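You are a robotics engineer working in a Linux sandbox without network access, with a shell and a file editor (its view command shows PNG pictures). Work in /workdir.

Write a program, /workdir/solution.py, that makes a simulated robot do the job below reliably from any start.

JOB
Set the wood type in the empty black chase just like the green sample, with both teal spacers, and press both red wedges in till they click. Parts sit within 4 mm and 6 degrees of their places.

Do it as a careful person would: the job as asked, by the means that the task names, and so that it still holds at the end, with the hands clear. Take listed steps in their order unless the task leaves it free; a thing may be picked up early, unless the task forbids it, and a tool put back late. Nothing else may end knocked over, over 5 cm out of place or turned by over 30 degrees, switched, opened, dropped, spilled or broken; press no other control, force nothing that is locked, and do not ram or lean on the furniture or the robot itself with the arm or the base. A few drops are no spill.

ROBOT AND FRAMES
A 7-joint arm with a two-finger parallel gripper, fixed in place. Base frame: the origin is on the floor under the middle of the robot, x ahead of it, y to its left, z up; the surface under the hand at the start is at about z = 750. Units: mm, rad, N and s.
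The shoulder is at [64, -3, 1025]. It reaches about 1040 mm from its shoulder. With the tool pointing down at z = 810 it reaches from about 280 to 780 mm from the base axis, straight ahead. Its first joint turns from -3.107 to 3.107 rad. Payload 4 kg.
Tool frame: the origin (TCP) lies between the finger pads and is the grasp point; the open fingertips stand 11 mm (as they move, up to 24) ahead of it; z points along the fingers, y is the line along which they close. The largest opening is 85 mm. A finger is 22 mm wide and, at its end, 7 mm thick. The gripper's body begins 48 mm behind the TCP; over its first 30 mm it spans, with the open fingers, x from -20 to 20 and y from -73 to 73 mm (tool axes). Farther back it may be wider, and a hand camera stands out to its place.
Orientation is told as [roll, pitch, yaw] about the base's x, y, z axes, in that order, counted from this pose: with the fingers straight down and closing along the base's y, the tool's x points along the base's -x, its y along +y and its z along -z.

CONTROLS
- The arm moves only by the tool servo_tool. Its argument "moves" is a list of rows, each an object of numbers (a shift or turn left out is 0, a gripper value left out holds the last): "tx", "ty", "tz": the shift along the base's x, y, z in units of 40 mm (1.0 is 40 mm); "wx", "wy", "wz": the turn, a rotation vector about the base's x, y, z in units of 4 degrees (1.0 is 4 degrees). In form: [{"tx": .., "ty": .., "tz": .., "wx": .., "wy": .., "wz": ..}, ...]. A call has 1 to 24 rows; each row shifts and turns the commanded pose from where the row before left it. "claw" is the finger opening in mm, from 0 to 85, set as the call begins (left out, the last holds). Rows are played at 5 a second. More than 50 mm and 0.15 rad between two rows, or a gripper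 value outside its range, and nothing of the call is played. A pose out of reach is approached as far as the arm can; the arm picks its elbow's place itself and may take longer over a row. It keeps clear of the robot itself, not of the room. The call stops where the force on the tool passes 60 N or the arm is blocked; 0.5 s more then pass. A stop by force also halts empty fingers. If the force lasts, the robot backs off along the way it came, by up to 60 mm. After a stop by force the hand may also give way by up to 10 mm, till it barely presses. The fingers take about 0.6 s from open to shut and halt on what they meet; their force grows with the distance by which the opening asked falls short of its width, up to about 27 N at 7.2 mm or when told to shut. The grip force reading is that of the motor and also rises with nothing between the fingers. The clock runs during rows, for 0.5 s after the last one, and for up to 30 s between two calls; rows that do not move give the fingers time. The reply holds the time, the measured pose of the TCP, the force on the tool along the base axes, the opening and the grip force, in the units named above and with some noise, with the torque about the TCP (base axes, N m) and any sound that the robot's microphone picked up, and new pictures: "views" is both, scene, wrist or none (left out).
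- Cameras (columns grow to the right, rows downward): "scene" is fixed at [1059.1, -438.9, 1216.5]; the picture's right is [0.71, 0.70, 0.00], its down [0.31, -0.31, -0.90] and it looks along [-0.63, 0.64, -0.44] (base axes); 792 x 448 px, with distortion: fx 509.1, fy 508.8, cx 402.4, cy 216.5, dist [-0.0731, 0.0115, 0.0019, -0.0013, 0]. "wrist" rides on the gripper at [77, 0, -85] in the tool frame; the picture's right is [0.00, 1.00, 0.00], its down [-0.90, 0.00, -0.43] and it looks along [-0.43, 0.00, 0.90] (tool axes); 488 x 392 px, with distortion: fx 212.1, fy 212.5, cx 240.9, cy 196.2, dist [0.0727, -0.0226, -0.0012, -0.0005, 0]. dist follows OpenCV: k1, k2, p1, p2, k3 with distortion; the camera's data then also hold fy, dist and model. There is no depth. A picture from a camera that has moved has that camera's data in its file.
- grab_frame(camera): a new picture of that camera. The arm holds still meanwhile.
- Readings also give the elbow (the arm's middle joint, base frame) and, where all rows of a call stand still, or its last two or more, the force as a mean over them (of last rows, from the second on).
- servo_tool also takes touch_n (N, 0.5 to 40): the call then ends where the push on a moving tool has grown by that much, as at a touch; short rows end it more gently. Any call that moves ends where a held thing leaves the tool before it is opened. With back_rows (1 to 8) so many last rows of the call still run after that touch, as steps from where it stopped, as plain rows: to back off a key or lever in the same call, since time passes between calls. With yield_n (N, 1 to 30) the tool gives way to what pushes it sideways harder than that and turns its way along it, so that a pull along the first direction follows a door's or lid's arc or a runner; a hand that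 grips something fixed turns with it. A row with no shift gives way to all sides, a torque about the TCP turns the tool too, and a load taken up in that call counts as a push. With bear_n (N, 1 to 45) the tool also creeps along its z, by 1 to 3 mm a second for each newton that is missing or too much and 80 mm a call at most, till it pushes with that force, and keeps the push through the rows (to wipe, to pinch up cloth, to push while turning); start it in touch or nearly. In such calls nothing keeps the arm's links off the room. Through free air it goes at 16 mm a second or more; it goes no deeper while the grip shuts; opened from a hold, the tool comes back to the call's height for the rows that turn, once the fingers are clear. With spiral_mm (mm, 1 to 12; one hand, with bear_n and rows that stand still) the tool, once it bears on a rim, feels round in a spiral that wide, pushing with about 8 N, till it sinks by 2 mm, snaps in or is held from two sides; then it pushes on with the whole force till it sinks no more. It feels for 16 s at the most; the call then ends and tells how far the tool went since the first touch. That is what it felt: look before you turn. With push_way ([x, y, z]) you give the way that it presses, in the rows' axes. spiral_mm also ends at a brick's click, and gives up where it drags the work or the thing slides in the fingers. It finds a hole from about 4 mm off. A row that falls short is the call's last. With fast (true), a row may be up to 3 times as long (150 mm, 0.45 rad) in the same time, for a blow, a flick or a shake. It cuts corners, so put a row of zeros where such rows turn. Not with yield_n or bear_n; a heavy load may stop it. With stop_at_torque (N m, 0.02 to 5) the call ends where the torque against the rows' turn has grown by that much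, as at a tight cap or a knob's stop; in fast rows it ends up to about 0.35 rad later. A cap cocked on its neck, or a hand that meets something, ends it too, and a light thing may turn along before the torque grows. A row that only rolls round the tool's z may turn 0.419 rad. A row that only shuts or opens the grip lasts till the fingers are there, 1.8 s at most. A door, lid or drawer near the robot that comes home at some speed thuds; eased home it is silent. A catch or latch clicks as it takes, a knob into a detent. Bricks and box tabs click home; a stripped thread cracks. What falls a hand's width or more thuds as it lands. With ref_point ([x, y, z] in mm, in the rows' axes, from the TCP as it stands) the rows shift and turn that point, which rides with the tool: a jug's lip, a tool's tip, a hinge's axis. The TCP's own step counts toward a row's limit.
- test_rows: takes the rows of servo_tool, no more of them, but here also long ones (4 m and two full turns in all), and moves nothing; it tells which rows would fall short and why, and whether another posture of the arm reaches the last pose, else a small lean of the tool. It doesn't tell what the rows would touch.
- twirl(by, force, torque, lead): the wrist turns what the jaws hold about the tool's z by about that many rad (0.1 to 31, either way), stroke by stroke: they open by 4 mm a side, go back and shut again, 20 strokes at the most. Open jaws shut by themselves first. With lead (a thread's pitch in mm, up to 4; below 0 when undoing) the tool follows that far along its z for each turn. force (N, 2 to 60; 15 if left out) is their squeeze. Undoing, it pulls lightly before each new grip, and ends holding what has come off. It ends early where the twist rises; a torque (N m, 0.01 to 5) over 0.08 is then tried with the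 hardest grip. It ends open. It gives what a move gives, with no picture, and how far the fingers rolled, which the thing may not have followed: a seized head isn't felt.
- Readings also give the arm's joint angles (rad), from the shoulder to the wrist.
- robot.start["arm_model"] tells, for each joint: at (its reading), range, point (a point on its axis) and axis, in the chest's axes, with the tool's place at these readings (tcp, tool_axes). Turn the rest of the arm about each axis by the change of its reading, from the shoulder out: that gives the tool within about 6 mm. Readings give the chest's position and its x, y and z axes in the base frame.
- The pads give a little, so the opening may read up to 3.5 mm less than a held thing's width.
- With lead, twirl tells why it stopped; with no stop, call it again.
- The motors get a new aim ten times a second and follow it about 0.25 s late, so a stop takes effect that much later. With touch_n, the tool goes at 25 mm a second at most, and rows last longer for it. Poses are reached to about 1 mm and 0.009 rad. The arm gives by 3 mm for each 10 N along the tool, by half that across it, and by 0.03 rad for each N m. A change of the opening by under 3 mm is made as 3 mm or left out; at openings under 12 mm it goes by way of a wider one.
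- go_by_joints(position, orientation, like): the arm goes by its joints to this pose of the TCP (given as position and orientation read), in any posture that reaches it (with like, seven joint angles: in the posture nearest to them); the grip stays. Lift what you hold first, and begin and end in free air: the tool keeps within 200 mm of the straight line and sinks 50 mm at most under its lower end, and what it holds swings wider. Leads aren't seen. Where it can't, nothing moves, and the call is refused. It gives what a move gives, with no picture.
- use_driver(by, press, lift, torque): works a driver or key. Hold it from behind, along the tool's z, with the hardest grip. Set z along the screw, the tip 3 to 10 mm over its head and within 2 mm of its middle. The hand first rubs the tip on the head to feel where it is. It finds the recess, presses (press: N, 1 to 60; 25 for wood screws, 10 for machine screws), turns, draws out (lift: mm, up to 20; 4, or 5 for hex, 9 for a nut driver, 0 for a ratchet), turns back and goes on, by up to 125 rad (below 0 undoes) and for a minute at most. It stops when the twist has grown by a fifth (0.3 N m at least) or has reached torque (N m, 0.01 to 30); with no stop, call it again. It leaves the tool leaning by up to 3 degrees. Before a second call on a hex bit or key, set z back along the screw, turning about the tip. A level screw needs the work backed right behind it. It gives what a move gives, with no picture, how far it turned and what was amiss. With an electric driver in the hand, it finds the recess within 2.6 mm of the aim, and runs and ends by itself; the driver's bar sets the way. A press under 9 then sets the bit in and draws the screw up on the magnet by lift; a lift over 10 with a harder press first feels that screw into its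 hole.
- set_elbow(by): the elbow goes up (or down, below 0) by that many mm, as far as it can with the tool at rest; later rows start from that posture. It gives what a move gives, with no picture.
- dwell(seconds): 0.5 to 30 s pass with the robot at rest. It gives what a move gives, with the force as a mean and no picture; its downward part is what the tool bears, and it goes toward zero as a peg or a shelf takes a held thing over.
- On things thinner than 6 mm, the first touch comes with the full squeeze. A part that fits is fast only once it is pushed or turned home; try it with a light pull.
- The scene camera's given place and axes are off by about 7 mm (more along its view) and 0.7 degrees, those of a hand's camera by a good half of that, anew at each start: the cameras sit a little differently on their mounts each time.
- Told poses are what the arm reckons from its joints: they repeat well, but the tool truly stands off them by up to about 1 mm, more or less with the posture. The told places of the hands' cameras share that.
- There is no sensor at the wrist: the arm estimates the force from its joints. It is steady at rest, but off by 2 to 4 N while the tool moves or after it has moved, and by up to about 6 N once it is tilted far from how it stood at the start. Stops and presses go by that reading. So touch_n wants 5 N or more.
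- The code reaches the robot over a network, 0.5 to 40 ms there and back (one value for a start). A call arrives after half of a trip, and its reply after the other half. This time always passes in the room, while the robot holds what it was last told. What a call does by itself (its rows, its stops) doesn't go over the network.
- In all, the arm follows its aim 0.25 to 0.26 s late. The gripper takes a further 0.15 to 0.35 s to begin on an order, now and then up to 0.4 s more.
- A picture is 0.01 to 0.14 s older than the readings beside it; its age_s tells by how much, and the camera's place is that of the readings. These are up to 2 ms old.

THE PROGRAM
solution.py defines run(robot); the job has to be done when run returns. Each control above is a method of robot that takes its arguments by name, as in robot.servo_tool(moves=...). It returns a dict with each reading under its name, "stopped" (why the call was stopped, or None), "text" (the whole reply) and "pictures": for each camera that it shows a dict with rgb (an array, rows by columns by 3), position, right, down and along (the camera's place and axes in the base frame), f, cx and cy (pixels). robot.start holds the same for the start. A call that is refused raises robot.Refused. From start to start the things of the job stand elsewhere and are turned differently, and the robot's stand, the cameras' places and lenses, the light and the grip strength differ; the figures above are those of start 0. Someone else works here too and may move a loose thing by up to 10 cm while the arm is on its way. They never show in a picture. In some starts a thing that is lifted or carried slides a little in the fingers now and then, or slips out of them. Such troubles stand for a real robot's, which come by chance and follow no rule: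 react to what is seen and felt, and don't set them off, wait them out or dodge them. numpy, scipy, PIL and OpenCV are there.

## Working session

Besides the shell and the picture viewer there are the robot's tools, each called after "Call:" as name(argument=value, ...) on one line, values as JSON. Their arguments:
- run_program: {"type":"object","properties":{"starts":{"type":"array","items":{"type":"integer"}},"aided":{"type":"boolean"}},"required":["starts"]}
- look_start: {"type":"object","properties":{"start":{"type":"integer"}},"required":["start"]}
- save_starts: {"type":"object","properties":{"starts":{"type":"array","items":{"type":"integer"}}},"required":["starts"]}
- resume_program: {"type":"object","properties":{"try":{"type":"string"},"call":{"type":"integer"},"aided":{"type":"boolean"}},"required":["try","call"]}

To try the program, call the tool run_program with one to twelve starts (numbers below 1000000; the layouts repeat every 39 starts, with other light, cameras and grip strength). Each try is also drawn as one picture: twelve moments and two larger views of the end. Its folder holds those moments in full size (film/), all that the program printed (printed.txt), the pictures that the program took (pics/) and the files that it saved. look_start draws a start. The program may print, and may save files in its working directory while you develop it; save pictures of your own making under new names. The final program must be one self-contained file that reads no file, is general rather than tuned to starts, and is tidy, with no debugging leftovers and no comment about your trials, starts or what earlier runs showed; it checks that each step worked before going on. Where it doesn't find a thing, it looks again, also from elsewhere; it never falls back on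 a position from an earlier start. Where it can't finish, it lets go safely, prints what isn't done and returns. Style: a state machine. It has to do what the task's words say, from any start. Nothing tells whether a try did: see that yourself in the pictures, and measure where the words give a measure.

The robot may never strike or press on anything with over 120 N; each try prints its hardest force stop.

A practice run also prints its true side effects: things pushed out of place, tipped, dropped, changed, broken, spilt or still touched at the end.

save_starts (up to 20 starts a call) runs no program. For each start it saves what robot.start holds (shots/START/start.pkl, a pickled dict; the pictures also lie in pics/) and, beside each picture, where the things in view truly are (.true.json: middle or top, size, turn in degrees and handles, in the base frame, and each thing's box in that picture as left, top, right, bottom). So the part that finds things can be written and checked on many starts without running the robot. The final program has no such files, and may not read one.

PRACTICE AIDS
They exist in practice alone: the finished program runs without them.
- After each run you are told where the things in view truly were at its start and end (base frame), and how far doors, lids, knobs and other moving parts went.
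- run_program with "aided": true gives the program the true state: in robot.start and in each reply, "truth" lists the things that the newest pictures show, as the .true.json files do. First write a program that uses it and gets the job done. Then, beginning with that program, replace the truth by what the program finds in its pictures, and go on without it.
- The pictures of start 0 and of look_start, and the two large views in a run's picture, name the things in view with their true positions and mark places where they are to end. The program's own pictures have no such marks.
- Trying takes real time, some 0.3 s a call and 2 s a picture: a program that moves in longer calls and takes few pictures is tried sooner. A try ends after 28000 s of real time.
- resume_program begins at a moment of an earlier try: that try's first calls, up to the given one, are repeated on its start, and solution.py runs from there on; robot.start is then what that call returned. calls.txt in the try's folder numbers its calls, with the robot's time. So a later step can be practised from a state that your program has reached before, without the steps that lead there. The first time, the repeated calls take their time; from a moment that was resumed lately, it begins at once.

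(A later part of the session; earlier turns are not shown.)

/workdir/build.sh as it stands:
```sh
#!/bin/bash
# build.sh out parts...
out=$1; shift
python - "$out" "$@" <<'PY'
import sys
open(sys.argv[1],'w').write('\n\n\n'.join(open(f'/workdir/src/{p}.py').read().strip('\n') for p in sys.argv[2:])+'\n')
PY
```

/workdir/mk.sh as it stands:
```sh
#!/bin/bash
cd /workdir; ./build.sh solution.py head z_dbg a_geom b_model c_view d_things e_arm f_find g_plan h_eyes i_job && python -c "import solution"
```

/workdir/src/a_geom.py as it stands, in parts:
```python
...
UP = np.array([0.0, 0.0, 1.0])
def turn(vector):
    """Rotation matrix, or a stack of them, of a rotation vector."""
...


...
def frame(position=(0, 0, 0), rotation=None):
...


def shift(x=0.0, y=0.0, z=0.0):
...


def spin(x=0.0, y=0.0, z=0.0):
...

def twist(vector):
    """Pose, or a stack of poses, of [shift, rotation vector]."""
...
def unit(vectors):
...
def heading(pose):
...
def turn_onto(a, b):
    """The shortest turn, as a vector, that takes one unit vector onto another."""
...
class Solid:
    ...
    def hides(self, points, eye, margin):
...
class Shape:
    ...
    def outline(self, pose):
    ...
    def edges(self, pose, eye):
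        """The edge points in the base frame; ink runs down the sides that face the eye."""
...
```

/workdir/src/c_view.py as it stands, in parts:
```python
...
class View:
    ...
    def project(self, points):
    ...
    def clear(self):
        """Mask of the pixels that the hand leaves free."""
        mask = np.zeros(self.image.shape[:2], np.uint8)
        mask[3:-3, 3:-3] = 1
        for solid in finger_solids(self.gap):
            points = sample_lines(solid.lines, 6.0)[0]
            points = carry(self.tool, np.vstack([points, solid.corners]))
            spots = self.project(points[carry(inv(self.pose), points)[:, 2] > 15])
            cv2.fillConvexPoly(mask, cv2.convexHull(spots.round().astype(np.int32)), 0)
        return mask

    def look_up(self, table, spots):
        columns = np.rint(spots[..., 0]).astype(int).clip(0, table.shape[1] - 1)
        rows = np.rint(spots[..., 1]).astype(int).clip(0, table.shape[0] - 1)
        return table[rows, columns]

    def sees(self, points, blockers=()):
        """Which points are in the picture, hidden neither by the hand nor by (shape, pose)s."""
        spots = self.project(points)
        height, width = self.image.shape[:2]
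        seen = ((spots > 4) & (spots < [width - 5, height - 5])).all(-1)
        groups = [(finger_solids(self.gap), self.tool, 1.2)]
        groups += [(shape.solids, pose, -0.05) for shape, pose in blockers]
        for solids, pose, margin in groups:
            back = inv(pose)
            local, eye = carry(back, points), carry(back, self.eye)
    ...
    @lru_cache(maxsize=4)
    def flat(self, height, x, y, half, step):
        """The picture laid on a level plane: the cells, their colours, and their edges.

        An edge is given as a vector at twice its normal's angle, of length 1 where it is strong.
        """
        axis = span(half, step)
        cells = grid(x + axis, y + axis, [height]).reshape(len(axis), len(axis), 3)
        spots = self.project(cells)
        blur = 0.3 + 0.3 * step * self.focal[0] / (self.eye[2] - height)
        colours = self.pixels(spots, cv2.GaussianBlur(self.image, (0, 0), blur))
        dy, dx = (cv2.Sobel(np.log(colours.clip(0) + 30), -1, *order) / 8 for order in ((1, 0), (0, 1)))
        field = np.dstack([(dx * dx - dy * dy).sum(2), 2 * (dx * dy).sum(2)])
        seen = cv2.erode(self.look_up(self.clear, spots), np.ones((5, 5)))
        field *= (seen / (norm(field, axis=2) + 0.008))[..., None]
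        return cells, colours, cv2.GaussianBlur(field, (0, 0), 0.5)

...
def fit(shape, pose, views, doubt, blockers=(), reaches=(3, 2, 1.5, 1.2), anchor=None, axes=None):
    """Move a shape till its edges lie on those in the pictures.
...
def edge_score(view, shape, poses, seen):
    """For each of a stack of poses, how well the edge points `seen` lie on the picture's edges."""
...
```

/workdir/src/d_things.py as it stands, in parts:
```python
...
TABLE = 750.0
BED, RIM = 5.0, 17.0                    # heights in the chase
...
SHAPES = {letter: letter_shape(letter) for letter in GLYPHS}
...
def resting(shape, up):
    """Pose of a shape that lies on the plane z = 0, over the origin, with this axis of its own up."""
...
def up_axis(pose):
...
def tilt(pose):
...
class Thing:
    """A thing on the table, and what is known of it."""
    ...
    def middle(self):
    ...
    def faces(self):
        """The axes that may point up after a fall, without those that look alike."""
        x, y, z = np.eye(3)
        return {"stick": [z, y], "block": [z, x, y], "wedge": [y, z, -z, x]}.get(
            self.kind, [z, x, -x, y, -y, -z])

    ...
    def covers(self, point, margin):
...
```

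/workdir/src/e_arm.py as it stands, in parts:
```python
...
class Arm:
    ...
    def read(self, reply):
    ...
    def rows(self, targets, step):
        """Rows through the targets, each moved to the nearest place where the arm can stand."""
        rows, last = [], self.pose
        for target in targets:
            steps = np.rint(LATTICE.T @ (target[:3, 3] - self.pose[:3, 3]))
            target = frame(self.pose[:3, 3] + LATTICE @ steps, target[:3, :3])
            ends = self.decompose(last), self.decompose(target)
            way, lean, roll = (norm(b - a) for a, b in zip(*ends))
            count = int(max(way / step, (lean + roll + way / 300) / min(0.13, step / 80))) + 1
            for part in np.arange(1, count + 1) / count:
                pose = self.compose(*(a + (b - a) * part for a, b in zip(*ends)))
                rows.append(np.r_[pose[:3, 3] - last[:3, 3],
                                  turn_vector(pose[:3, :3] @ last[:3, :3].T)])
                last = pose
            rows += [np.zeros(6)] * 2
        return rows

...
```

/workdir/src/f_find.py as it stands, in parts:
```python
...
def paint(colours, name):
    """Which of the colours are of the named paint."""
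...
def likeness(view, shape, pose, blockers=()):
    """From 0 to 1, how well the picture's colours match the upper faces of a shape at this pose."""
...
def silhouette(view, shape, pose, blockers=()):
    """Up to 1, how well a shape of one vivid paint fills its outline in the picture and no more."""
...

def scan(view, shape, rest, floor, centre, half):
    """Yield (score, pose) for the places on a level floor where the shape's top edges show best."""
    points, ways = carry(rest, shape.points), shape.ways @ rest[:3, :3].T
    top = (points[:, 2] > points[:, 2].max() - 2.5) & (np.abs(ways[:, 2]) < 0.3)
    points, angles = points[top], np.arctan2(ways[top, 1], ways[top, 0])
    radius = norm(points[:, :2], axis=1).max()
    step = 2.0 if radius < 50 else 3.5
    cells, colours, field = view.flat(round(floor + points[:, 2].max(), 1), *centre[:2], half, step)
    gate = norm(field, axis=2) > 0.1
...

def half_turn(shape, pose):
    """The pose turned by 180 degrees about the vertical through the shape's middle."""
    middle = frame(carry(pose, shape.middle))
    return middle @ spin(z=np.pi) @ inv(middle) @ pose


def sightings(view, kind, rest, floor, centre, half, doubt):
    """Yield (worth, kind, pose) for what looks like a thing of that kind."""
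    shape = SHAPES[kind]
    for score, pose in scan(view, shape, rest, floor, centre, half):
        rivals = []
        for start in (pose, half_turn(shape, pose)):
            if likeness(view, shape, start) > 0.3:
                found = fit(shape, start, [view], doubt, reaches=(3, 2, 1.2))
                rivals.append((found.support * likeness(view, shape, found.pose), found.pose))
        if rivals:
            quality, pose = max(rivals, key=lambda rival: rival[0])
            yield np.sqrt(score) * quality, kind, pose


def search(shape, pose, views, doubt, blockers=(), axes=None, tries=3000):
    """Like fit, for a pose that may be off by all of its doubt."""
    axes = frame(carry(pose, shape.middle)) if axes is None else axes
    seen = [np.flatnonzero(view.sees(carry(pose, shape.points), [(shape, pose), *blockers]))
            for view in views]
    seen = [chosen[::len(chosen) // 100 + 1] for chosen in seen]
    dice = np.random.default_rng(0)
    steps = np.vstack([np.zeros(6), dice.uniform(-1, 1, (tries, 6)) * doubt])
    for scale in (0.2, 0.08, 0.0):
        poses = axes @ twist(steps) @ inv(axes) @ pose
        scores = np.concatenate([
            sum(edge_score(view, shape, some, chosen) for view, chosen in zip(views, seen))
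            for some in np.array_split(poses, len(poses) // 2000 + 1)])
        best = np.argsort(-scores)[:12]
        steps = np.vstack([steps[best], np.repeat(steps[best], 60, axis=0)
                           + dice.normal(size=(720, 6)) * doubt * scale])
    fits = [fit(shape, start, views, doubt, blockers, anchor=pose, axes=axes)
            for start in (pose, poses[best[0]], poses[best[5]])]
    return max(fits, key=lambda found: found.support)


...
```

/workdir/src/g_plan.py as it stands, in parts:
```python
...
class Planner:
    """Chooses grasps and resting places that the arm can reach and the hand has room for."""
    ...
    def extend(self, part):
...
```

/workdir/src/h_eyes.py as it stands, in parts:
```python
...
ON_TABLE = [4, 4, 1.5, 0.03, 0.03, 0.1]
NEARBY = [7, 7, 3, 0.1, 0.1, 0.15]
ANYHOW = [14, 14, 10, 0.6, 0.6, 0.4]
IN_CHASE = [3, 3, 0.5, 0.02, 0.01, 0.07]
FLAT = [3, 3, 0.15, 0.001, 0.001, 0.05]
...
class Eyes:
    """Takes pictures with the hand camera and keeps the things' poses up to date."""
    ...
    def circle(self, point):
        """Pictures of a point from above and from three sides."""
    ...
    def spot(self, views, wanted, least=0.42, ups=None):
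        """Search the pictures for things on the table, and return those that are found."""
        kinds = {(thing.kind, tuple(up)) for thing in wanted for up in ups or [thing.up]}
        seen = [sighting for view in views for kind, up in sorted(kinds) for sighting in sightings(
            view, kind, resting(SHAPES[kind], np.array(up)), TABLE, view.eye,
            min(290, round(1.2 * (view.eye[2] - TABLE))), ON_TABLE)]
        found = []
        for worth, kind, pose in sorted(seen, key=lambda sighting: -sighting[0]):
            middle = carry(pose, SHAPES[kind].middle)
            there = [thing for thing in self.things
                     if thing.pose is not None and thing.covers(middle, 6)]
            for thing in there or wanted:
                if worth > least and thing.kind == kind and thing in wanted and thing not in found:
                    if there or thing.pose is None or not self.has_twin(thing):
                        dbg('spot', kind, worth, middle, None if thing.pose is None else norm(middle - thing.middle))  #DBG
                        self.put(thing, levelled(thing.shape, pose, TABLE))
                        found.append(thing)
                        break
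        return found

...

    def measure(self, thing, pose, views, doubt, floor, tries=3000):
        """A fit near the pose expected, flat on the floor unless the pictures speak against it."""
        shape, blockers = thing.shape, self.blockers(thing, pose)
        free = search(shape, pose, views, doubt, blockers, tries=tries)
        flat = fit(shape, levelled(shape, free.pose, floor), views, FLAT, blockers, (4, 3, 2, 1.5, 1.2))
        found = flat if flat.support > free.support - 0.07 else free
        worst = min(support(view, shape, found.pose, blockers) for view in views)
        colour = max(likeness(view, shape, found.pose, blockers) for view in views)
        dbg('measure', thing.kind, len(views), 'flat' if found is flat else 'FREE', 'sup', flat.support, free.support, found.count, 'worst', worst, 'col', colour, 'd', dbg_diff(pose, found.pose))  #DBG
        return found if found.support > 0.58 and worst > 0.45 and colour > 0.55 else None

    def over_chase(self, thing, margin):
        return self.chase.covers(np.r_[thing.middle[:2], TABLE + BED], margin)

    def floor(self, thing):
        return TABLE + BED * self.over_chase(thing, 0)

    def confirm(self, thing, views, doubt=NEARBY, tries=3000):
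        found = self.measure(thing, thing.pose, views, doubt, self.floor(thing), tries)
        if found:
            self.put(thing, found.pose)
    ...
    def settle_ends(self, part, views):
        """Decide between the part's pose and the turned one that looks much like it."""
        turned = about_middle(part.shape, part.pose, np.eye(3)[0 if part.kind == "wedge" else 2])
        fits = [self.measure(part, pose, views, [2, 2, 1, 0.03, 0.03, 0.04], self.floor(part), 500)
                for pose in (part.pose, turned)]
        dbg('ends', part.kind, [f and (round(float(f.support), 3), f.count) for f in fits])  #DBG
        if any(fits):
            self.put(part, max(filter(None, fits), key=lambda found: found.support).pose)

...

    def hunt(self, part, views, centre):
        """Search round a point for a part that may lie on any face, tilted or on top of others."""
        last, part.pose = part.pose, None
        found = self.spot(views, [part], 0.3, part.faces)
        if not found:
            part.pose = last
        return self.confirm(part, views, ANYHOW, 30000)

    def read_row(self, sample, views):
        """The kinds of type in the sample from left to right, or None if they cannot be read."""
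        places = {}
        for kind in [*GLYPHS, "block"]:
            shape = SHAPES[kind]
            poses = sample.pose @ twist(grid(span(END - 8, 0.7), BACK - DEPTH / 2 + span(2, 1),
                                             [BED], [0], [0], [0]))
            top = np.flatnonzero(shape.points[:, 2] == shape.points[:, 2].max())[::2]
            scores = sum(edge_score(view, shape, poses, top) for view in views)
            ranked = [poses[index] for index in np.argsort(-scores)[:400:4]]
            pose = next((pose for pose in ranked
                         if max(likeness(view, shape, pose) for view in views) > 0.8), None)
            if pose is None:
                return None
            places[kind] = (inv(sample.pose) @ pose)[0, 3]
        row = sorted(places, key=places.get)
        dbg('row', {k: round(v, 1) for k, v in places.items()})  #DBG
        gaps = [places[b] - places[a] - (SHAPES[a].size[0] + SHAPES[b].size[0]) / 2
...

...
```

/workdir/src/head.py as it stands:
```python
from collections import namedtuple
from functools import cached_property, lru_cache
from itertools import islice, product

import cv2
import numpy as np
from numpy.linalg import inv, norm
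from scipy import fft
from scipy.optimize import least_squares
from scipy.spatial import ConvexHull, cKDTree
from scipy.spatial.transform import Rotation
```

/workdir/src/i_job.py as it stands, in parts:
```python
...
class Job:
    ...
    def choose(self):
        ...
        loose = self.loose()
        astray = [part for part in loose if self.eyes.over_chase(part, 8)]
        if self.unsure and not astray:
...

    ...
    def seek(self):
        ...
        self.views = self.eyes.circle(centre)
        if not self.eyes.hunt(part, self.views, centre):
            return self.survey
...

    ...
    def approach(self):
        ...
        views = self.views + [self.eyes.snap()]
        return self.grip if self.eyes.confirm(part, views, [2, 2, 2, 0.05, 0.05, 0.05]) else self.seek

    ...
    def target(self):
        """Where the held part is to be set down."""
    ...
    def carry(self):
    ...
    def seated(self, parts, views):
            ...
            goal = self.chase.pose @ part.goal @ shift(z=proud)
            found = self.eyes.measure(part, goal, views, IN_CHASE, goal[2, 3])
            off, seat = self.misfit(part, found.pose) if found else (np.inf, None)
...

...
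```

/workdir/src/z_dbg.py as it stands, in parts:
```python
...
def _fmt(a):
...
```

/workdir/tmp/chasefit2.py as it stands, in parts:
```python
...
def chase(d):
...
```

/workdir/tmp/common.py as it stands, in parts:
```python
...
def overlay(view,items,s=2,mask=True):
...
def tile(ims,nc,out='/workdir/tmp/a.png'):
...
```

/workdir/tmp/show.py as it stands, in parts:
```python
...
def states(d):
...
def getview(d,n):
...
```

View /workdir/tmp/a.png

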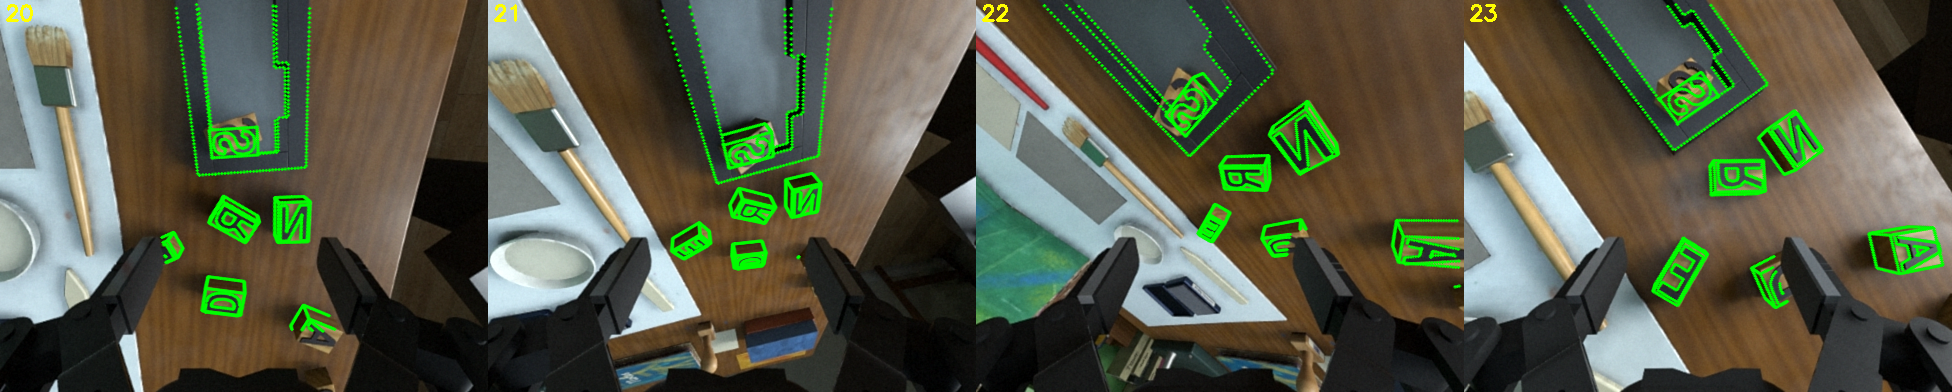

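```bash
cd /workdir; python - <<'EOF'
import re
def sub(f,a,b,cnt=1):
    s=open(f).read(); assert a in s,(f,a); open(f,'w').write(s.replace(a,b,cnt))
sub('src/head.py','from collections import namedtuple\n','import copy\nfrom collections import namedtuple\n')
sub('src/c_view.py','''            cv2.fillConvexPoly(mask, cv2.convexHull(spots.round().astype(np.int32)), 0)
        return mask
''','''            cv2.fillConvexPoly(mask, cv2.convexHull(spots.round().astype(np.int32)), 0)
        return cv2.erode(mask, np.ones((5, 5)))

    def without(self, bodies):
        """This view with the edges of the (shape, pose)s left out of its clear part."""
        view = copy.copy(self)
        view.clear = self.clear.copy()
        for shape, pose in bodies:
            points = shape.edges(pose, self.eye)
            seen = self.sees(points, [(shape, pose)])
            spots, normals = self.normals(points[seen], shape.ways[seen] @ pose[:3, :3].T)
            shown = np.abs((self.look_up(self.slopes, spots) * normals).sum(1)) > 0.4
            for spot in np.rint(spots[shown]).astype(int).tolist():
                cv2.circle(view.clear, spot, 2, 0, -1)
        view.slopes = self.slopes * view.clear[..., None]
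        return view
''')
sub('src/c_view.py','''        seen = cv2.erode(self.look_up(self.clear, spots), np.ones((5, 5)))
        field *= (seen / (norm(field, axis=2) + 0.008))[..., None]
''','''        field *= (self.look_up(self.clear, spots) / (norm(field, axis=2) + 0.008))[..., None]
''')
s=open('src/f_find.py').read()
a=s.index('def scan('); b=s.index('def half_turn')
s=s[:a]+'''def scan(view, shape, points, ways, centre, half, count):
    """Yield (score, place, yaw) where a pattern of edges shows best, level with the centre."""
    angles = np.arctan2(ways[:, 1], ways[:, 0])
    radius = norm(points[:, :2], axis=1).max()
    step = 2.0 if shape.radius < 50 else 3.5
    cells, colours, field = view.flat(*centre.round(1), half, step)
    gate = norm(field, axis=2) > 0.1
    if shape.paint in ("red", "teal", "green"):
        gate &= cv2.blur(paint(colours, shape.paint) * 1.0, (5, 5)) > 0.15
    field = (field[..., 0] + 1j * field[..., 1]) * gate
    if np.abs(field).sum() < 15:
        return
    size = [fft.next_fast_len(len(field) + int(radius / step))] * 2
    spectrum = fft.fft2(field.astype(np.complex64), size)
    yaws = np.linspace(0, 2 * np.pi, int(np.pi * radius / step) + 1, endpoint=False)
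    scores = np.zeros(yaws.shape + field.shape, np.float32)
    for yaw, score in zip(yaws, scores):
        kernel = np.zeros(size, np.complex64)
        places = np.rint(carry(spin(z=yaw), points)[:, :2] / step).astype(int)
        np.add.at(kernel, tuple(-places.T), -np.exp(-2j * (angles + yaw)) / len(points))
        score[:] = fft.ifft2(spectrum * fft.fft2(kernel)).real[:len(field), :len(field)]
    best = scores.max(0)
    for _ in range(count):
        i, j = np.unravel_index(best.argmax(), best.shape)
        if best[i, j] > 0.1:
            yield best[i, j], cells[i, j], yaws[scores[:, i, j].argmax()]
        best[norm(cells - cells[i, j], axis=2) < 0.8 * radius] = 0


'''+s[b:]
a=s.index('def sightings('); b=s.index('def search(')
s=s[:a]+'''def sightings(view, kind, up, doubt):
    """Yield (worth, kind, pose) for what looks like such a thing on the table, that axis up."""
    shape = SHAPES[kind]
    rest = resting(shape, up)
    points, ways = carry(rest, shape.points), shape.ways @ rest[:3, :3].T
    height = points[:, 2].max()
    top = (points[:, 2] > height - 2.5) & (np.abs(ways[:, 2]) < 0.3)
    centre, half = np.r_[view.eye[:2], TABLE + height], min(290, round(1.2 * (view.eye[2] - TABLE)))
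    for score, place, yaw in scan(view, shape, points[top], ways[top], centre, half, 14):
        rivals = []
        for start in (shift(*place[:2], TABLE) @ spin(z=yaw + more) @ rest for more in (0, np.pi)):
            if score > 0.2 and likeness(view, shape, start) > 0.3:
                found = fit(shape, start, [view], doubt, reaches=(3, 2, 1.2))
                rivals.append((found.support * likeness(view, shape, found.pose), found.pose))
        if rivals:
            quality, pose = max(rivals, key=lambda rival: rival[0])
            yield np.sqrt(score) * quality, kind, pose


def guesses(view, shape, faces, centre, half):
    """Yield stacks of poses, each along one line of sight, for a thing that may lie anyhow."""
    leans = [size * turn(way * UP)[:, 0] for size, count in ((0, 1), (0.3, 6), (0.6, 12))
             for way in np.arange(count) * 2 * np.pi / count]
    eye = (view.eye[2] - centre[2]) * UP
    for up, lean in product(faces, leans):
        rest = spin(*lean) @ frame(rotation=resting(shape, up)[:3, :3]) @ frame(-shape.middle)
        points = carry(rest, shape.points)
        if np.ptp(points[:, 2]) > np.abs(up) @ shape.size + 35:
            continue
        seen = ~shape.solids[0].hides(shape.points, carry(inv(rest), eye), -0.05)
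        points, ahead = (eye + (spots - eye) / (1 - spots[:, 2:] / eye[2])
                         for spots in (points, carry(rest, shape.points + shape.ways)))
        seen &= norm(ahead - points, axis=1) > 0.4
        for _, place, yaw in scan(view, shape, points[seen], (ahead - points)[seen], centre, half, 3):
            sight = unit(view.eye - place)
            pose = frame(place, turn(turn_onto(UP, sight))) @ spin(z=yaw) @ rest
            lifts = TABLE - shape.outline(pose)[:, 2].min() + np.arange(-3, 36, 2.5)
            yield twist(np.outer(lifts, np.r_[sight / sight[2], 0, 0, 0])) @ pose


def agreement(views, shape, poses, blockers=()):
    """For each of a stack of like poses, the share of the shape's edges that the views show."""
    pose = poses[len(poses) // 2]
    total = np.zeros(len(poses))
    for view in views:
        seen = np.flatnonzero(view.sees(carry(pose, shape.points), [(shape, pose), *blockers]))
        chosen = seen[::len(seen) // 100 + 1]
        total += edge_score(view, shape, poses, chosen) * np.sqrt(len(seen)) / max(len(chosen), 30)
    return total / len(views) / np.sqrt(len(shape.points))


'''+s[b:]
a=s.index('def half_turn'); b=s.index('def sightings(')
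s=s[:a]+s[b:]
open('src/f_find.py','w').write(s)
sub('src/c_view.py','def flat(self, height, x, y, half, step)','def flat(self, x, y, height, half, step)')
sub('src/h_eyes.py','''        seen = [sighting for view in views for kind, up in sorted(kinds) for sighting in sightings(
            view, kind, resting(SHAPES[kind], np.array(up)), TABLE, view.eye,
            min(290, round(1.2 * (view.eye[2] - TABLE))), ON_TABLE)]
''','''        seen = [sighting for view in views for kind, up in sorted(kinds)
                for sighting in sightings(view, kind, np.array(up), ON_TABLE)]
''')
EOF
cat > tmp/hunt1.py <<'EOF'
exec(open('/workdir/tmp/show.py').read().split("if __name__")[0])
CASES=[('016_start80',24,'N'),('016_start80',34,'E'),('016_start82',20,'S'),('016_start84',20,'S'),('016_start87',20,'S')]
def load(run,n,kind):
    d='/workdir/runs/'+run; S,fs=states(d)
    views=[getview(d,k) for k in range(n,n+4)]
    th=S[n-1][4]
    things=[]
    for k,P,seat in th:
        t=Thing(k); t.pose=P; things.append(t)
    return views,things,[t for t in things if t.kind==kind][0]
ims=[]
for c in CASES:
    t0=time.time()
    views,things,part=load(*c)
    others=[t.body for t in things if t is not part and t.pose is not None and norm(t.middle-part.middle)<250]
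    fresh=[v.without(others) for v in views]
    centre=np.r_[part.middle[:2],TABLE+20]
    G=[]
    for poses in guesses(fresh[0],part.shape,part.faces,centre,120):
        sc=agreement(fresh,part.shape,poses); G.append((sc.max(),poses[sc.argmax()]))
    G.sort(key=lambda g:-g[0]); print(c,len(G),time.time()-t0)
    R=[]
    for sc,P in G[:10]:
        f=search(part.shape,P,fresh,[3,3,4,.2,.2,.12],others,tries=1500)
        a=agreement(fresh,part.shape,f.pose[None],others)[0]
        col=[likeness(v,part.shape,f.pose,others) for v in views]
        print('  %.3f -> %.3f sup %.2f n %d'%(sc,a,f.support,f.count),np.array(col),carry(f.pose,part.shape.middle),up_axis(f.pose),'tilt %.0f'%np.degrees(tilt(f.pose)),'yaw %.0f'%np.degrees(heading(f.pose)))
        R.append((a,f.pose))
    print(time.time()-t0)
    P=max(R,key=lambda r:r[0])[1]
    for v in views:
        u=v.project(carry(P,part.shape.middle)).astype(int); im=overlay(v,[(part.shape,P)],3,mask=False)
        im=np.pad(im,((200,200),(200,200),(0,0))); ims.append(im[u[1]*3+50:u[1]*3+350,u[0]*3+50:u[0]*3+350])
tile(ims,4)
EOF
python tmp/hunt1.py
```

```text
('016_start80', 24, 'N') 342 3.227081060409546
  0.630 -> 0.724 sup 0.93 n 1260 [1. 1. 1. 1.] [247.361 567.787 761.885] [ 0. -0.  1.] tilt 1 yaw -160
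  0.610 -> 0.724 sup 0.93 n 1260 [1. 1. 1. 1.] [247.363 567.788 761.884] [ 0. -0.  1.] tilt 1 yaw -160
  0.576 -> 0.724 sup 0.93 n 1260 [1. 1. 1. 1.] [247.359 567.789 761.886] [-0.  0.  1.] tilt 1 yaw 20
  0.516 -> 0.724 sup 0.93 n 1260 [1. 1. 1. 1.] [247.358 567.788 761.887] [ 0. -0.  1.] tilt 1 yaw -160
  0.512 -> 0.724 sup 0.93 n 1260 [1. 1. 1. 1.] [247.355 567.791 761.885] [-0.  0.  1.] tilt 1 yaw 20
  0.488 -> 0.513 sup 0.60 n 1025 [0.609 0.648 0.68  0.477] [241.918 569.271 761.788] [-1. -0.  0.] tilt 16 yaw 120
  0.482 -> 0.485 sup 0.56 n 1175 [0.578 0.523 0.633 0.516] [244.898 566.611 764.504] [1. 0. 0.] tilt 21 yaw 6
  0.474 -> 0.483 sup 0.56 n 1174 [0.602 0.531 0.609 0.516] [244.529 567.348 764.202] [-1. -0.  0.] tilt 21 yaw -176
  0.473 -> 0.532 sup 0.61 n 1032 [0.586 0.641 0.672 0.5  ] [242.432 567.405 760.116] [1. 0. 0.] tilt 12 yaw -54
  0.464 -> 0.725 sup 0.93 n 1260 [1. 1. 1. 1.] [247.367 567.787 761.886] [-0.  0.  1.] tilt 1 yaw 20
7.182678937911987
('016_start80', 34, 'E') 342 2.8156538009643555
  0.447 -> 0.568 sup 0.86 n 1030 [0.992 0.984 0.985 1.   ] [545.876 306.19  773.74 ] [ 0. -0.  1.] tilt 25 yaw -83
  0.446 -> 0.508 sup 0.75 n 1031 [0.318 0.292 0.28  0.303] [545.908 306.195 774.07 ] [-0.  0.  1.] tilt 26 yaw 97
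  0.437 -> 0.574 sup 0.86 n 1030 [0.992 0.984 0.984 1.   ] [545.843 306.206 773.74 ] [ 0. -0.  1.] tilt 25 yaw -83
  0.420 -> 0.568 sup 0.86 n 1030 [0.992 0.984 0.984 1.   ] [545.847 306.211 773.755] [ 0. -0.  1.] tilt 25 yaw -83
  0.414 -> 0.425 sup 0.70 n 999 [0.586 0.461 0.398 0.484] [545.773 304.188 773.893] [1. 0. 0.] tilt 29 yaw 68
  0.412 -> 0.453 sup 0.69 n 980 [0.539 0.469 0.438 0.5  ] [545.687 304.294 773.571] [-1. -0.  0.] tilt 29 yaw -112
  0.410 -> 0.569 sup 0.85 n 1030 [0.992 0.984 0.985 1.   ] [545.872 306.189 773.74 ] [ 0. -0.  1.] tilt 25 yaw -83
  0.409 -> 0.565 sup 0.86 n 1030 [0.992 0.984 0.985 1.   ] [545.88  306.198 773.75 ] [ 0. -0.  1.] tilt 25 yaw -83
  0.400 -> 0.446 sup 0.69 n 980 [0.562 0.461 0.414 0.477] [545.735 304.22  773.801] [-1. -0.  0.] tilt 29 yaw -112
  0.398 -> 0.568 sup 0.85 n 1030 [0.992 0.984 0.985 1.   ] [545.87  306.192 773.737] [ 0. -0.  1.] tilt 25 yaw -83
6.753582954406738
('016_start82', 20, 'S') 342 3.0522193908691406
  0.612 -> 0.722 sup 0.94 n 984 [1.    0.995 1.    1.   ] [541.251 297.167 766.526] [ 0. -0.  1.] tilt 0 yaw 158
  0.611 -> 0.675 sup 0.76 n 984 [0.977 0.983 0.948 0.989] [541.283 297.072 766.704] [-0.  0.  1.] tilt 1 yaw -22
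  0.600 -> 0.722 sup 0.94 n 984 [1.    0.995 1.    1.   ] [541.251 297.17  766.525] [ 0. -0.  1.] tilt 0 yaw 158
  0.570 -> 0.676 sup 0.76 n 984 [0.975 0.983 0.947 0.988] [541.274 297.071 766.695] [-0.  0.  1.] tilt 0 yaw -22
  0.548 -> 0.722 sup 0.94 n 984 [1.    0.995 1.    1.   ] [541.248 297.17  766.525] [ 0. -0.  1.] tilt 0 yaw 158
  0.527 -> 0.536 sup 0.61 n 789 [0.602 0.727 0.664 0.641] [541.321 297.178 763.358] [1. 0. 0.] tilt 1 yaw -36
  0.525 -> 0.539 sup 0.62 n 801 [0.602 0.727 0.664 0.641] [541.316 297.179 763.374] [-1. -0.  0.] tilt 1 yaw 145
  0.516 -> 0.654 sup 0.55 n 982 [0.99  0.996 0.971 0.986] [542.365 296.847 766.232] [0. 0. 1.] tilt 5 yaw -24
  0.514 -> 0.722 sup 0.94 n 985 [1.    0.995 1.    1.   ] [541.257 297.166 766.528] [ 0. -0.  1.] tilt 0 yaw 158
  0.511 -> 0.566 sup 0.58 n 895 [0.625 0.719 0.664 0.633] [540.344 298.021 764.29 ] [-1. -0.  0.] tilt 7 yaw 145
7.317920923233032
('016_start84', 20, 'S') 342 3.3435864448547363
  0.629 -> 0.666 sup 0.91 n 1000 [1. 1. 1. 1.] [533.615 298.607 766.835] [0. 0. 1.] tilt 1 yaw -31
  0.562 -> 0.666 sup 0.91 n 1000 [1. 1. 1. 1.] [533.619 298.62  766.833] [0. 0. 1.] tilt 1 yaw -31
  0.543 -> 0.556 sup 0.50 n 928 [0.625 0.672 0.68  0.625] [532.916 298.998 764.264] [-1.  0.  0.] tilt 5 yaw 153
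  0.528 -> 0.639 sup 0.72 n 1000 [0.972 0.994 0.989 0.907] [533.576 298.714 767.183] [-0. -0.  1.] tilt 1 yaw 149
  0.523 -> 0.519 sup 0.52 n 898 [0.602 0.602 0.695 0.68 ] [532.052 299.346 765.255] [ 1. -0. -0.] tilt 7 yaw 132
  0.500 -> 0.638 sup 0.73 n 1000 [0.972 0.994 0.988 0.907] [533.583 298.724 767.18 ] [-0. -0.  1.] tilt 1 yaw 149
  0.496 -> 0.637 sup 0.72 n 1000 [0.971 0.994 0.989 0.901] [533.563 298.696 767.207] [-0. -0.  1.] tilt 1 yaw 149
  0.493 -> 0.521 sup 0.43 n 885 [0.586 0.602 0.711 0.648] [534.211 298.935 761.512] [-1. -0. -0.] tilt 14 yaw -25
  0.492 -> 0.545 sup 0.44 n 914 [0.57  0.641 0.703 0.648] [534.838 299.284 759.737] [ 1.  0. -0.] tilt 14 yaw -178
  0.480 -> 0.622 sup 0.72 n 980 [0.97  0.993 0.988 0.889] [533.52  298.636 767.264] [-0. -0.  1.] tilt 1 yaw 149
8.280126571655273
('016_start87', 20, 'S') 342 6.423431873321533
  0.582 -> 0.603 sup 0.90 n 1040 [1.   0.95 1.   0.95] [474.451 309.516 773.   ] [0. 0. 1.] tilt 20 yaw -24
  0.447 -> 0.479 sup 0.89 n 644 [0.701 0.535 0.701 0.674] [474.701 310.355 770.722] [ 0. -0. -1.] tilt 20 yaw -25
  0.446 -> 0.573 sup 0.75 n 1040 [0.966 0.9   0.995 0.879] [474.229 309.499 773.446] [-0. -0.  1.] tilt 20 yaw 155
  0.446 -> 0.479 sup 0.89 n 644 [0.701 0.535 0.701 0.674] [474.701 310.355 770.722] [-0.  0. -1.] tilt 20 yaw 155
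  0.444 -> 0.574 sup 0.76 n 1040 [0.964 0.9   0.995 0.874] [474.231 309.495 773.463] [-0. -0.  1.] tilt 20 yaw 155
  0.412 -> 0.531 sup 0.59 n 1027 [0.989 0.785 0.991 0.772] [474.482 309.412 771.735] [-0. -0.  1.] tilt 14 yaw 154
  0.408 -> 0.447 sup 0.50 n 836 [0. 0. 0. 0.] [576.835 435.685 762.837] [-1. -0. -0.] tilt 40 yaw 49
  0.406 -> 0.461 sup 0.51 n 823 [0. 0. 0. 0.] [575.592 434.719 765.109] [ 1.  0. -0.] tilt 38 yaw -131
  0.396 -> 0.456 sup 0.44 n 960 [0.119 0.039 0.    0.11 ] [547.625 401.972 783.867] [-1.  0.  0.] tilt 45 yaw 87
  0.388 -> 0.474 sup 0.57 n 923 [0.    0.    0.484 0.148] [557.53  406.589 763.582] [-1. -0.  0.] tilt 34 yaw 36
13.255884885787964
```

```bash
cd /workdir; python - <<'EOF'
import re
def sub(f,a,b,cnt=1):
    s=open(f).read(); assert a in s,(f,a); open(f,'w').write(s.replace(a,b,cnt))
s=open('src/h_eyes.py').read()
a=s.index('    def hunt('); b=s.index('    def read_row')
s=s[:a]+'''    def hunt(self, part, views):
        """Search round its last place for a part that may lie on any face, tilted or on others."""
        shape, centre = part.shape, np.r_[part.middle[:2], TABLE + 20]
        known = [thing for thing in self.planner.others(part)
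                 if norm(thing.middle - centre) < 150 + thing.shape.radius]
        fresh = [view.without([thing.body for thing in known]) for view in views]
        rough, fine = [], []
        for poses in guesses(fresh[0], shape, part.faces, centre, 100 + round(shape.radius)):
            scores = agreement(fresh, shape, poses)
            pose = poses[scores.argmax()]
            if not any(thing.covers(carry(pose, shape.middle), 0) for thing in known
                       if thing is not self.chase):
                rough.append((scores.max() * (0.5 + likeness(views[0], shape, pose)), pose))
        doubt = np.r_[4, 4, 4, np.minimum(0.2, 24 / np.sqrt(shape.size @ shape.size - shape.size ** 2))]
        for _, pose in sorted(rough, key=lambda guess: -guess[0])[:12]:
            blockers = self.blockers(part, pose)
            found = search(shape, pose, fresh, doubt, blockers, pose @ frame(shape.middle), 2000)
            looks = np.median([likeness(view, shape, found.pose, blockers)
                               * silhouette(view, shape, found.pose, blockers) for view in views])
            worth = agreement(fresh, shape, found.pose[None], blockers)[0] * found.support * looks
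            dbg(' hunt', _, 'worth', worth, 'sup', found.support, 'looks', looks, carry(found.pose, shape.middle), up_axis(found.pose), np.degrees(tilt(found.pose)), np.degrees(heading(found.pose)))  #DBG
            fine.append((worth, found.pose))
        worth, pose = max(fine, key=lambda guess: guess[0], default=(0, None))
        return worth > 0.15 and self.confirm(part, views, SLIGHT, pose)

'''+s[b:]
open('src/h_eyes.py','w').write(s)
sub('src/h_eyes.py','ANYHOW = [14, 14, 10, 0.6, 0.6, 0.4]\n','SLIGHT = [2, 2, 2, 0.04, 0.04, 0.04]\n')
sub('src/h_eyes.py','''    def over_chase(self, thing, margin):
        return self.chase.covers(np.r_[thing.middle[:2], TABLE + BED], margin)

    def floor(self, thing):
        return TABLE + BED * self.over_chase(thing, 0)

    def confirm(self, thing, views, doubt=NEARBY, tries=3000):
        found = self.measure(thing, thing.pose, views, doubt, self.floor(thing), tries)
''','''    def over_chase(self, point, margin):
        return self.chase.covers(np.r_[point[:2], TABLE + BED], margin)

    def confirm(self, thing, views, doubt=NEARBY, pose=None):
        """Whether the pictures show the thing about where it was, or near the pose given."""
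        found = self.measure(thing, thing.pose if pose is None else pose, views, doubt)
''')
sub('src/h_eyes.py','''    def measure(self, thing, pose, views, doubt, floor, tries=3000):
        """A fit near the pose expected, flat on the floor unless the pictures speak against it."""
        shape, blockers = thing.shape, self.blockers(thing, pose)
        free = search(shape, pose, views, doubt, blockers, tries=tries)
''','''    def measure(self, thing, pose, views, doubt, proud=0.0):
        """A fit near the pose expected, flat on the floor unless the pictures speak against it."""
        shape, blockers = thing.shape, self.blockers(thing, pose)
        floor = TABLE + BED * self.over_chase(carry(pose, shape.middle), 0) + proud
        free = search(shape, pose, views, doubt, blockers)
''')
sub('src/h_eyes.py','''        fits = [self.measure(part, pose, views, [2, 2, 1, 0.03, 0.03, 0.04], self.floor(part), 500)
                for pose in (part.pose, turned)]
''','''        fits = [self.measure(part, pose, views, SLIGHT) for pose in (part.pose, turned)]
''')
sub('src/i_job.py','self.eyes.over_chase(part, 8)','self.eyes.over_chase(part.middle, 8)')
sub('src/i_job.py','self.eyes.hunt(part, self.views, centre)','self.eyes.hunt(part, self.views)')
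sub('src/i_job.py','self.eyes.confirm(part, views, [2, 2, 2, 0.05, 0.05, 0.05])','self.eyes.confirm(part, views, SLIGHT)')
sub('src/i_job.py','IN_CHASE, goal[2, 3])','IN_CHASE, proud)')
sub('src/d_things.py','''        return {"stick": [z, y], "block"''','''        return {"stick": [z, y, x], "block"''')
sub('src/e_arm.py','''            count = int(max(way / step, (lean + roll + way / 300) / min(0.13, step / 80))) + 1
''','''            line = np.linspace(last[:2, 3], target[:2, 3]) - self.shoulder[:2]
            swing = way / norm(line, axis=1).min()
            count = int(max(way / step, (lean + roll + swing) / min(0.13, step / 80))) + 1
''')
EOF
./mk.sh
cat > tmp/hunt2.py <<'EOF'
exec(open('/workdir/tmp/show.py').read().split("if __name__")[0])
def dbg(*a): print(' '.join(_fmt(x) for x in a))
class FakeArm: pass
def load(run,n,kind,k=0):
    d=glob.glob('/workdir/runs/'+run)[0]; S,fs=states(d)
    views=[getview(d,k) for k in range(n,n+4)]
    things=[]
    for kk,P,seat in S[n-1][4]:
        t=Thing(kk); t.pose=P; things.append(t)
    pl=Planner(None,things); eyes=Eyes(None,pl,things[0]); pl.extend(things[0])
    part=[t for t in things if t.kind==kind][k]
    return views,eyes,part
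def crops(views,part,s=3,h=150):
    out=[]
    for v in views:
        u=v.project(part.middle).astype(int).clip(0,[487,391]); im=overlay(v,[part.body],s,mask=False)
        im=np.pad(im,((h,h),(h,h),(0,0))); out.append(im[u[1]*s:u[1]*s+2*h,u[0]*s:u[0]*s+2*h])
    return out
if __name__=='__main__':
    ims=[]
    for a in sys.argv[1:]:
        run,n,kind,*k=a.split(':'); t0=time.time()
        views,eyes,part=load(run,int(n),kind,int(k[0]) if k else 0)
        print(a,part.middle); print(' ->',eyes.hunt(part,views),part.middle,'%.1f s'%(time.time()-t0))
        ims+=crops(views,part,2 if kind=='stick' else 3,240 if kind=='stick' else 150)
    tile(ims,4)
EOF
python tmp/hunt2.py 016_start80:34:E 016_start87:20:S
```

```text
016_start80:34:E [562.419 314.084 761.5  ]
 hunt 0.67 worth 0.48 sup 0.86 looks 0.99 [545.9 306.2 773.7] [0.0 -0.0 1.0] 25.03 -82.81
 hunt 0.61 worth 0.48 sup 0.86 looks 0.99 [545.9 306.2 773.7] [0.0 -0.0 1.0] 25.03 -82.82
 hunt 0.58 worth 0.48 sup 0.86 looks 0.99 [545.8 306.2 773.8] [0.0 -0.0 1.0] 25.09 -83.07
 hunt 0.57 worth 0.48 sup 0.85 looks 0.99 [545.9 306.2 773.7] [0.0 -0.0 1.0] 25.06 -82.79
 hunt 0.56 worth 0.48 sup 0.86 looks 0.99 [545.9 306.2 773.7] [0.0 -0.0 1.0] 25.03 -82.81
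 hunt 0.56 worth 0.24 sup 0.69 looks 0.80 [545.1 308.3 772.6] [0.0 -0.0 1.0] 14.37 -89.73
 hunt 0.55 worth 0.26 sup 0.60 looks 0.93 [546.8 307.6 770.8] [0.0 -0.0 1.0] 14.43 -89.73
 hunt 0.51 worth 0.36 sup 0.72 looks 0.98 [546.6 306.4 771.8] [0.0 -0.0 1.0] 22.78 -85.92
 hunt 0.50 worth 0.18 sup 0.54 looks 0.79 [549.1 310.4 770.8] [-0.0 0.0 1.0] 7.43 -84.14
 hunt 0.49 worth 0.12 sup 0.56 looks 0.66 [547.6 315.4 779.4] [-0.0 -0.0 1.0] 35.42 -92.02
 hunt 0.48 worth 0.48 sup 0.86 looks 0.99 [545.9 306.2 773.7] [0.0 -0.0 1.0] 25.04 -82.78
 hunt 0.46 worth 0.16 sup 0.59 looks 0.82 [544.1 314.1 772.4] [-0.0 -0.0 1.0] 34.13 -96.23
measure E 4 FREE sup 0.46 0.86 1030 worst 0.86 col 1.00 d [0.0 0.0 -0.0 0.0 0.0 0.3]
 -> True [545.875 306.191 773.741] 25.1 s
016_start87:20:S [469.23  313.512 761.5  ]
 hunt 0.87 worth 0.53 sup 0.90 looks 0.97 [474.5 309.5 773.0] [0.0 0.0 1.0] 20.11 -24.24
 hunt 0.65 worth 0.40 sup 0.76 looks 0.93 [474.2 309.5 773.4] [-0.0 -0.0 1.0] 20.00 155.21
 hunt 0.61 worth 0.17 sup 0.50 looks 0.67 [474.6 308.2 768.4] [-0.0 -0.0 1.0] 9.18 155.64
 hunt 0.60 worth 0.40 sup 0.76 looks 0.93 [474.2 309.5 773.5] [-0.0 -0.0 1.0] 19.90 155.26
 hunt 0.55 worth 0.29 sup 0.89 looks 0.69 [474.7 310.4 770.7] [0.0 -0.0 -1.0] 19.92 -24.66
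 hunt 0.54 worth 0.29 sup 0.89 looks 0.69 [474.7 310.4 770.7] [-0.0 0.0 -1.0] 19.93 155.34
 hunt 0.54 worth 0.52 sup 0.89 looks 0.97 [474.5 309.5 773.0] [0.0 0.0 1.0] 20.17 -24.21
 hunt 0.50 worth 0.20 sup 0.51 looks 0.78 [474.5 308.8 769.3] [-0.0 -0.0 1.0] 10.56 154.79
 hunt 0.49 worth 0.10 sup 0.50 looks 0.48 [475.4 304.9 766.4] [0.0 -0.0 1.0] 14.66 -25.23
 hunt 0.48 worth 0.32 sup 0.60 looks 0.96 [473.7 309.9 772.8] [-0.0 -0.0 1.0] 19.95 158.45
 hunt 0.48 worth 0.52 sup 0.89 looks 0.97 [474.4 309.6 773.0] [-0.0 0.0 1.0] 20.11 -24.13
 hunt 0.46 worth 0.52 sup 0.88 looks 0.97 [474.4 309.5 773.0] [-0.0 0.0 1.0] 19.99 -24.19
measure S 4 FREE sup 0.43 0.90 1040 worst 0.93 col 1.00 d [0.0 0.0 -0.0 0.0 0.0 0.0]
 -> True [474.454 309.52  773.001] 25.3 s
```

```bash
cd /workdir; sed -i 's/{"stick": \[z, y, x\], "block"/{"stick": [z, y], "block"/' src/d_things.py; ./mk.sh
```

```text
(no output)
```

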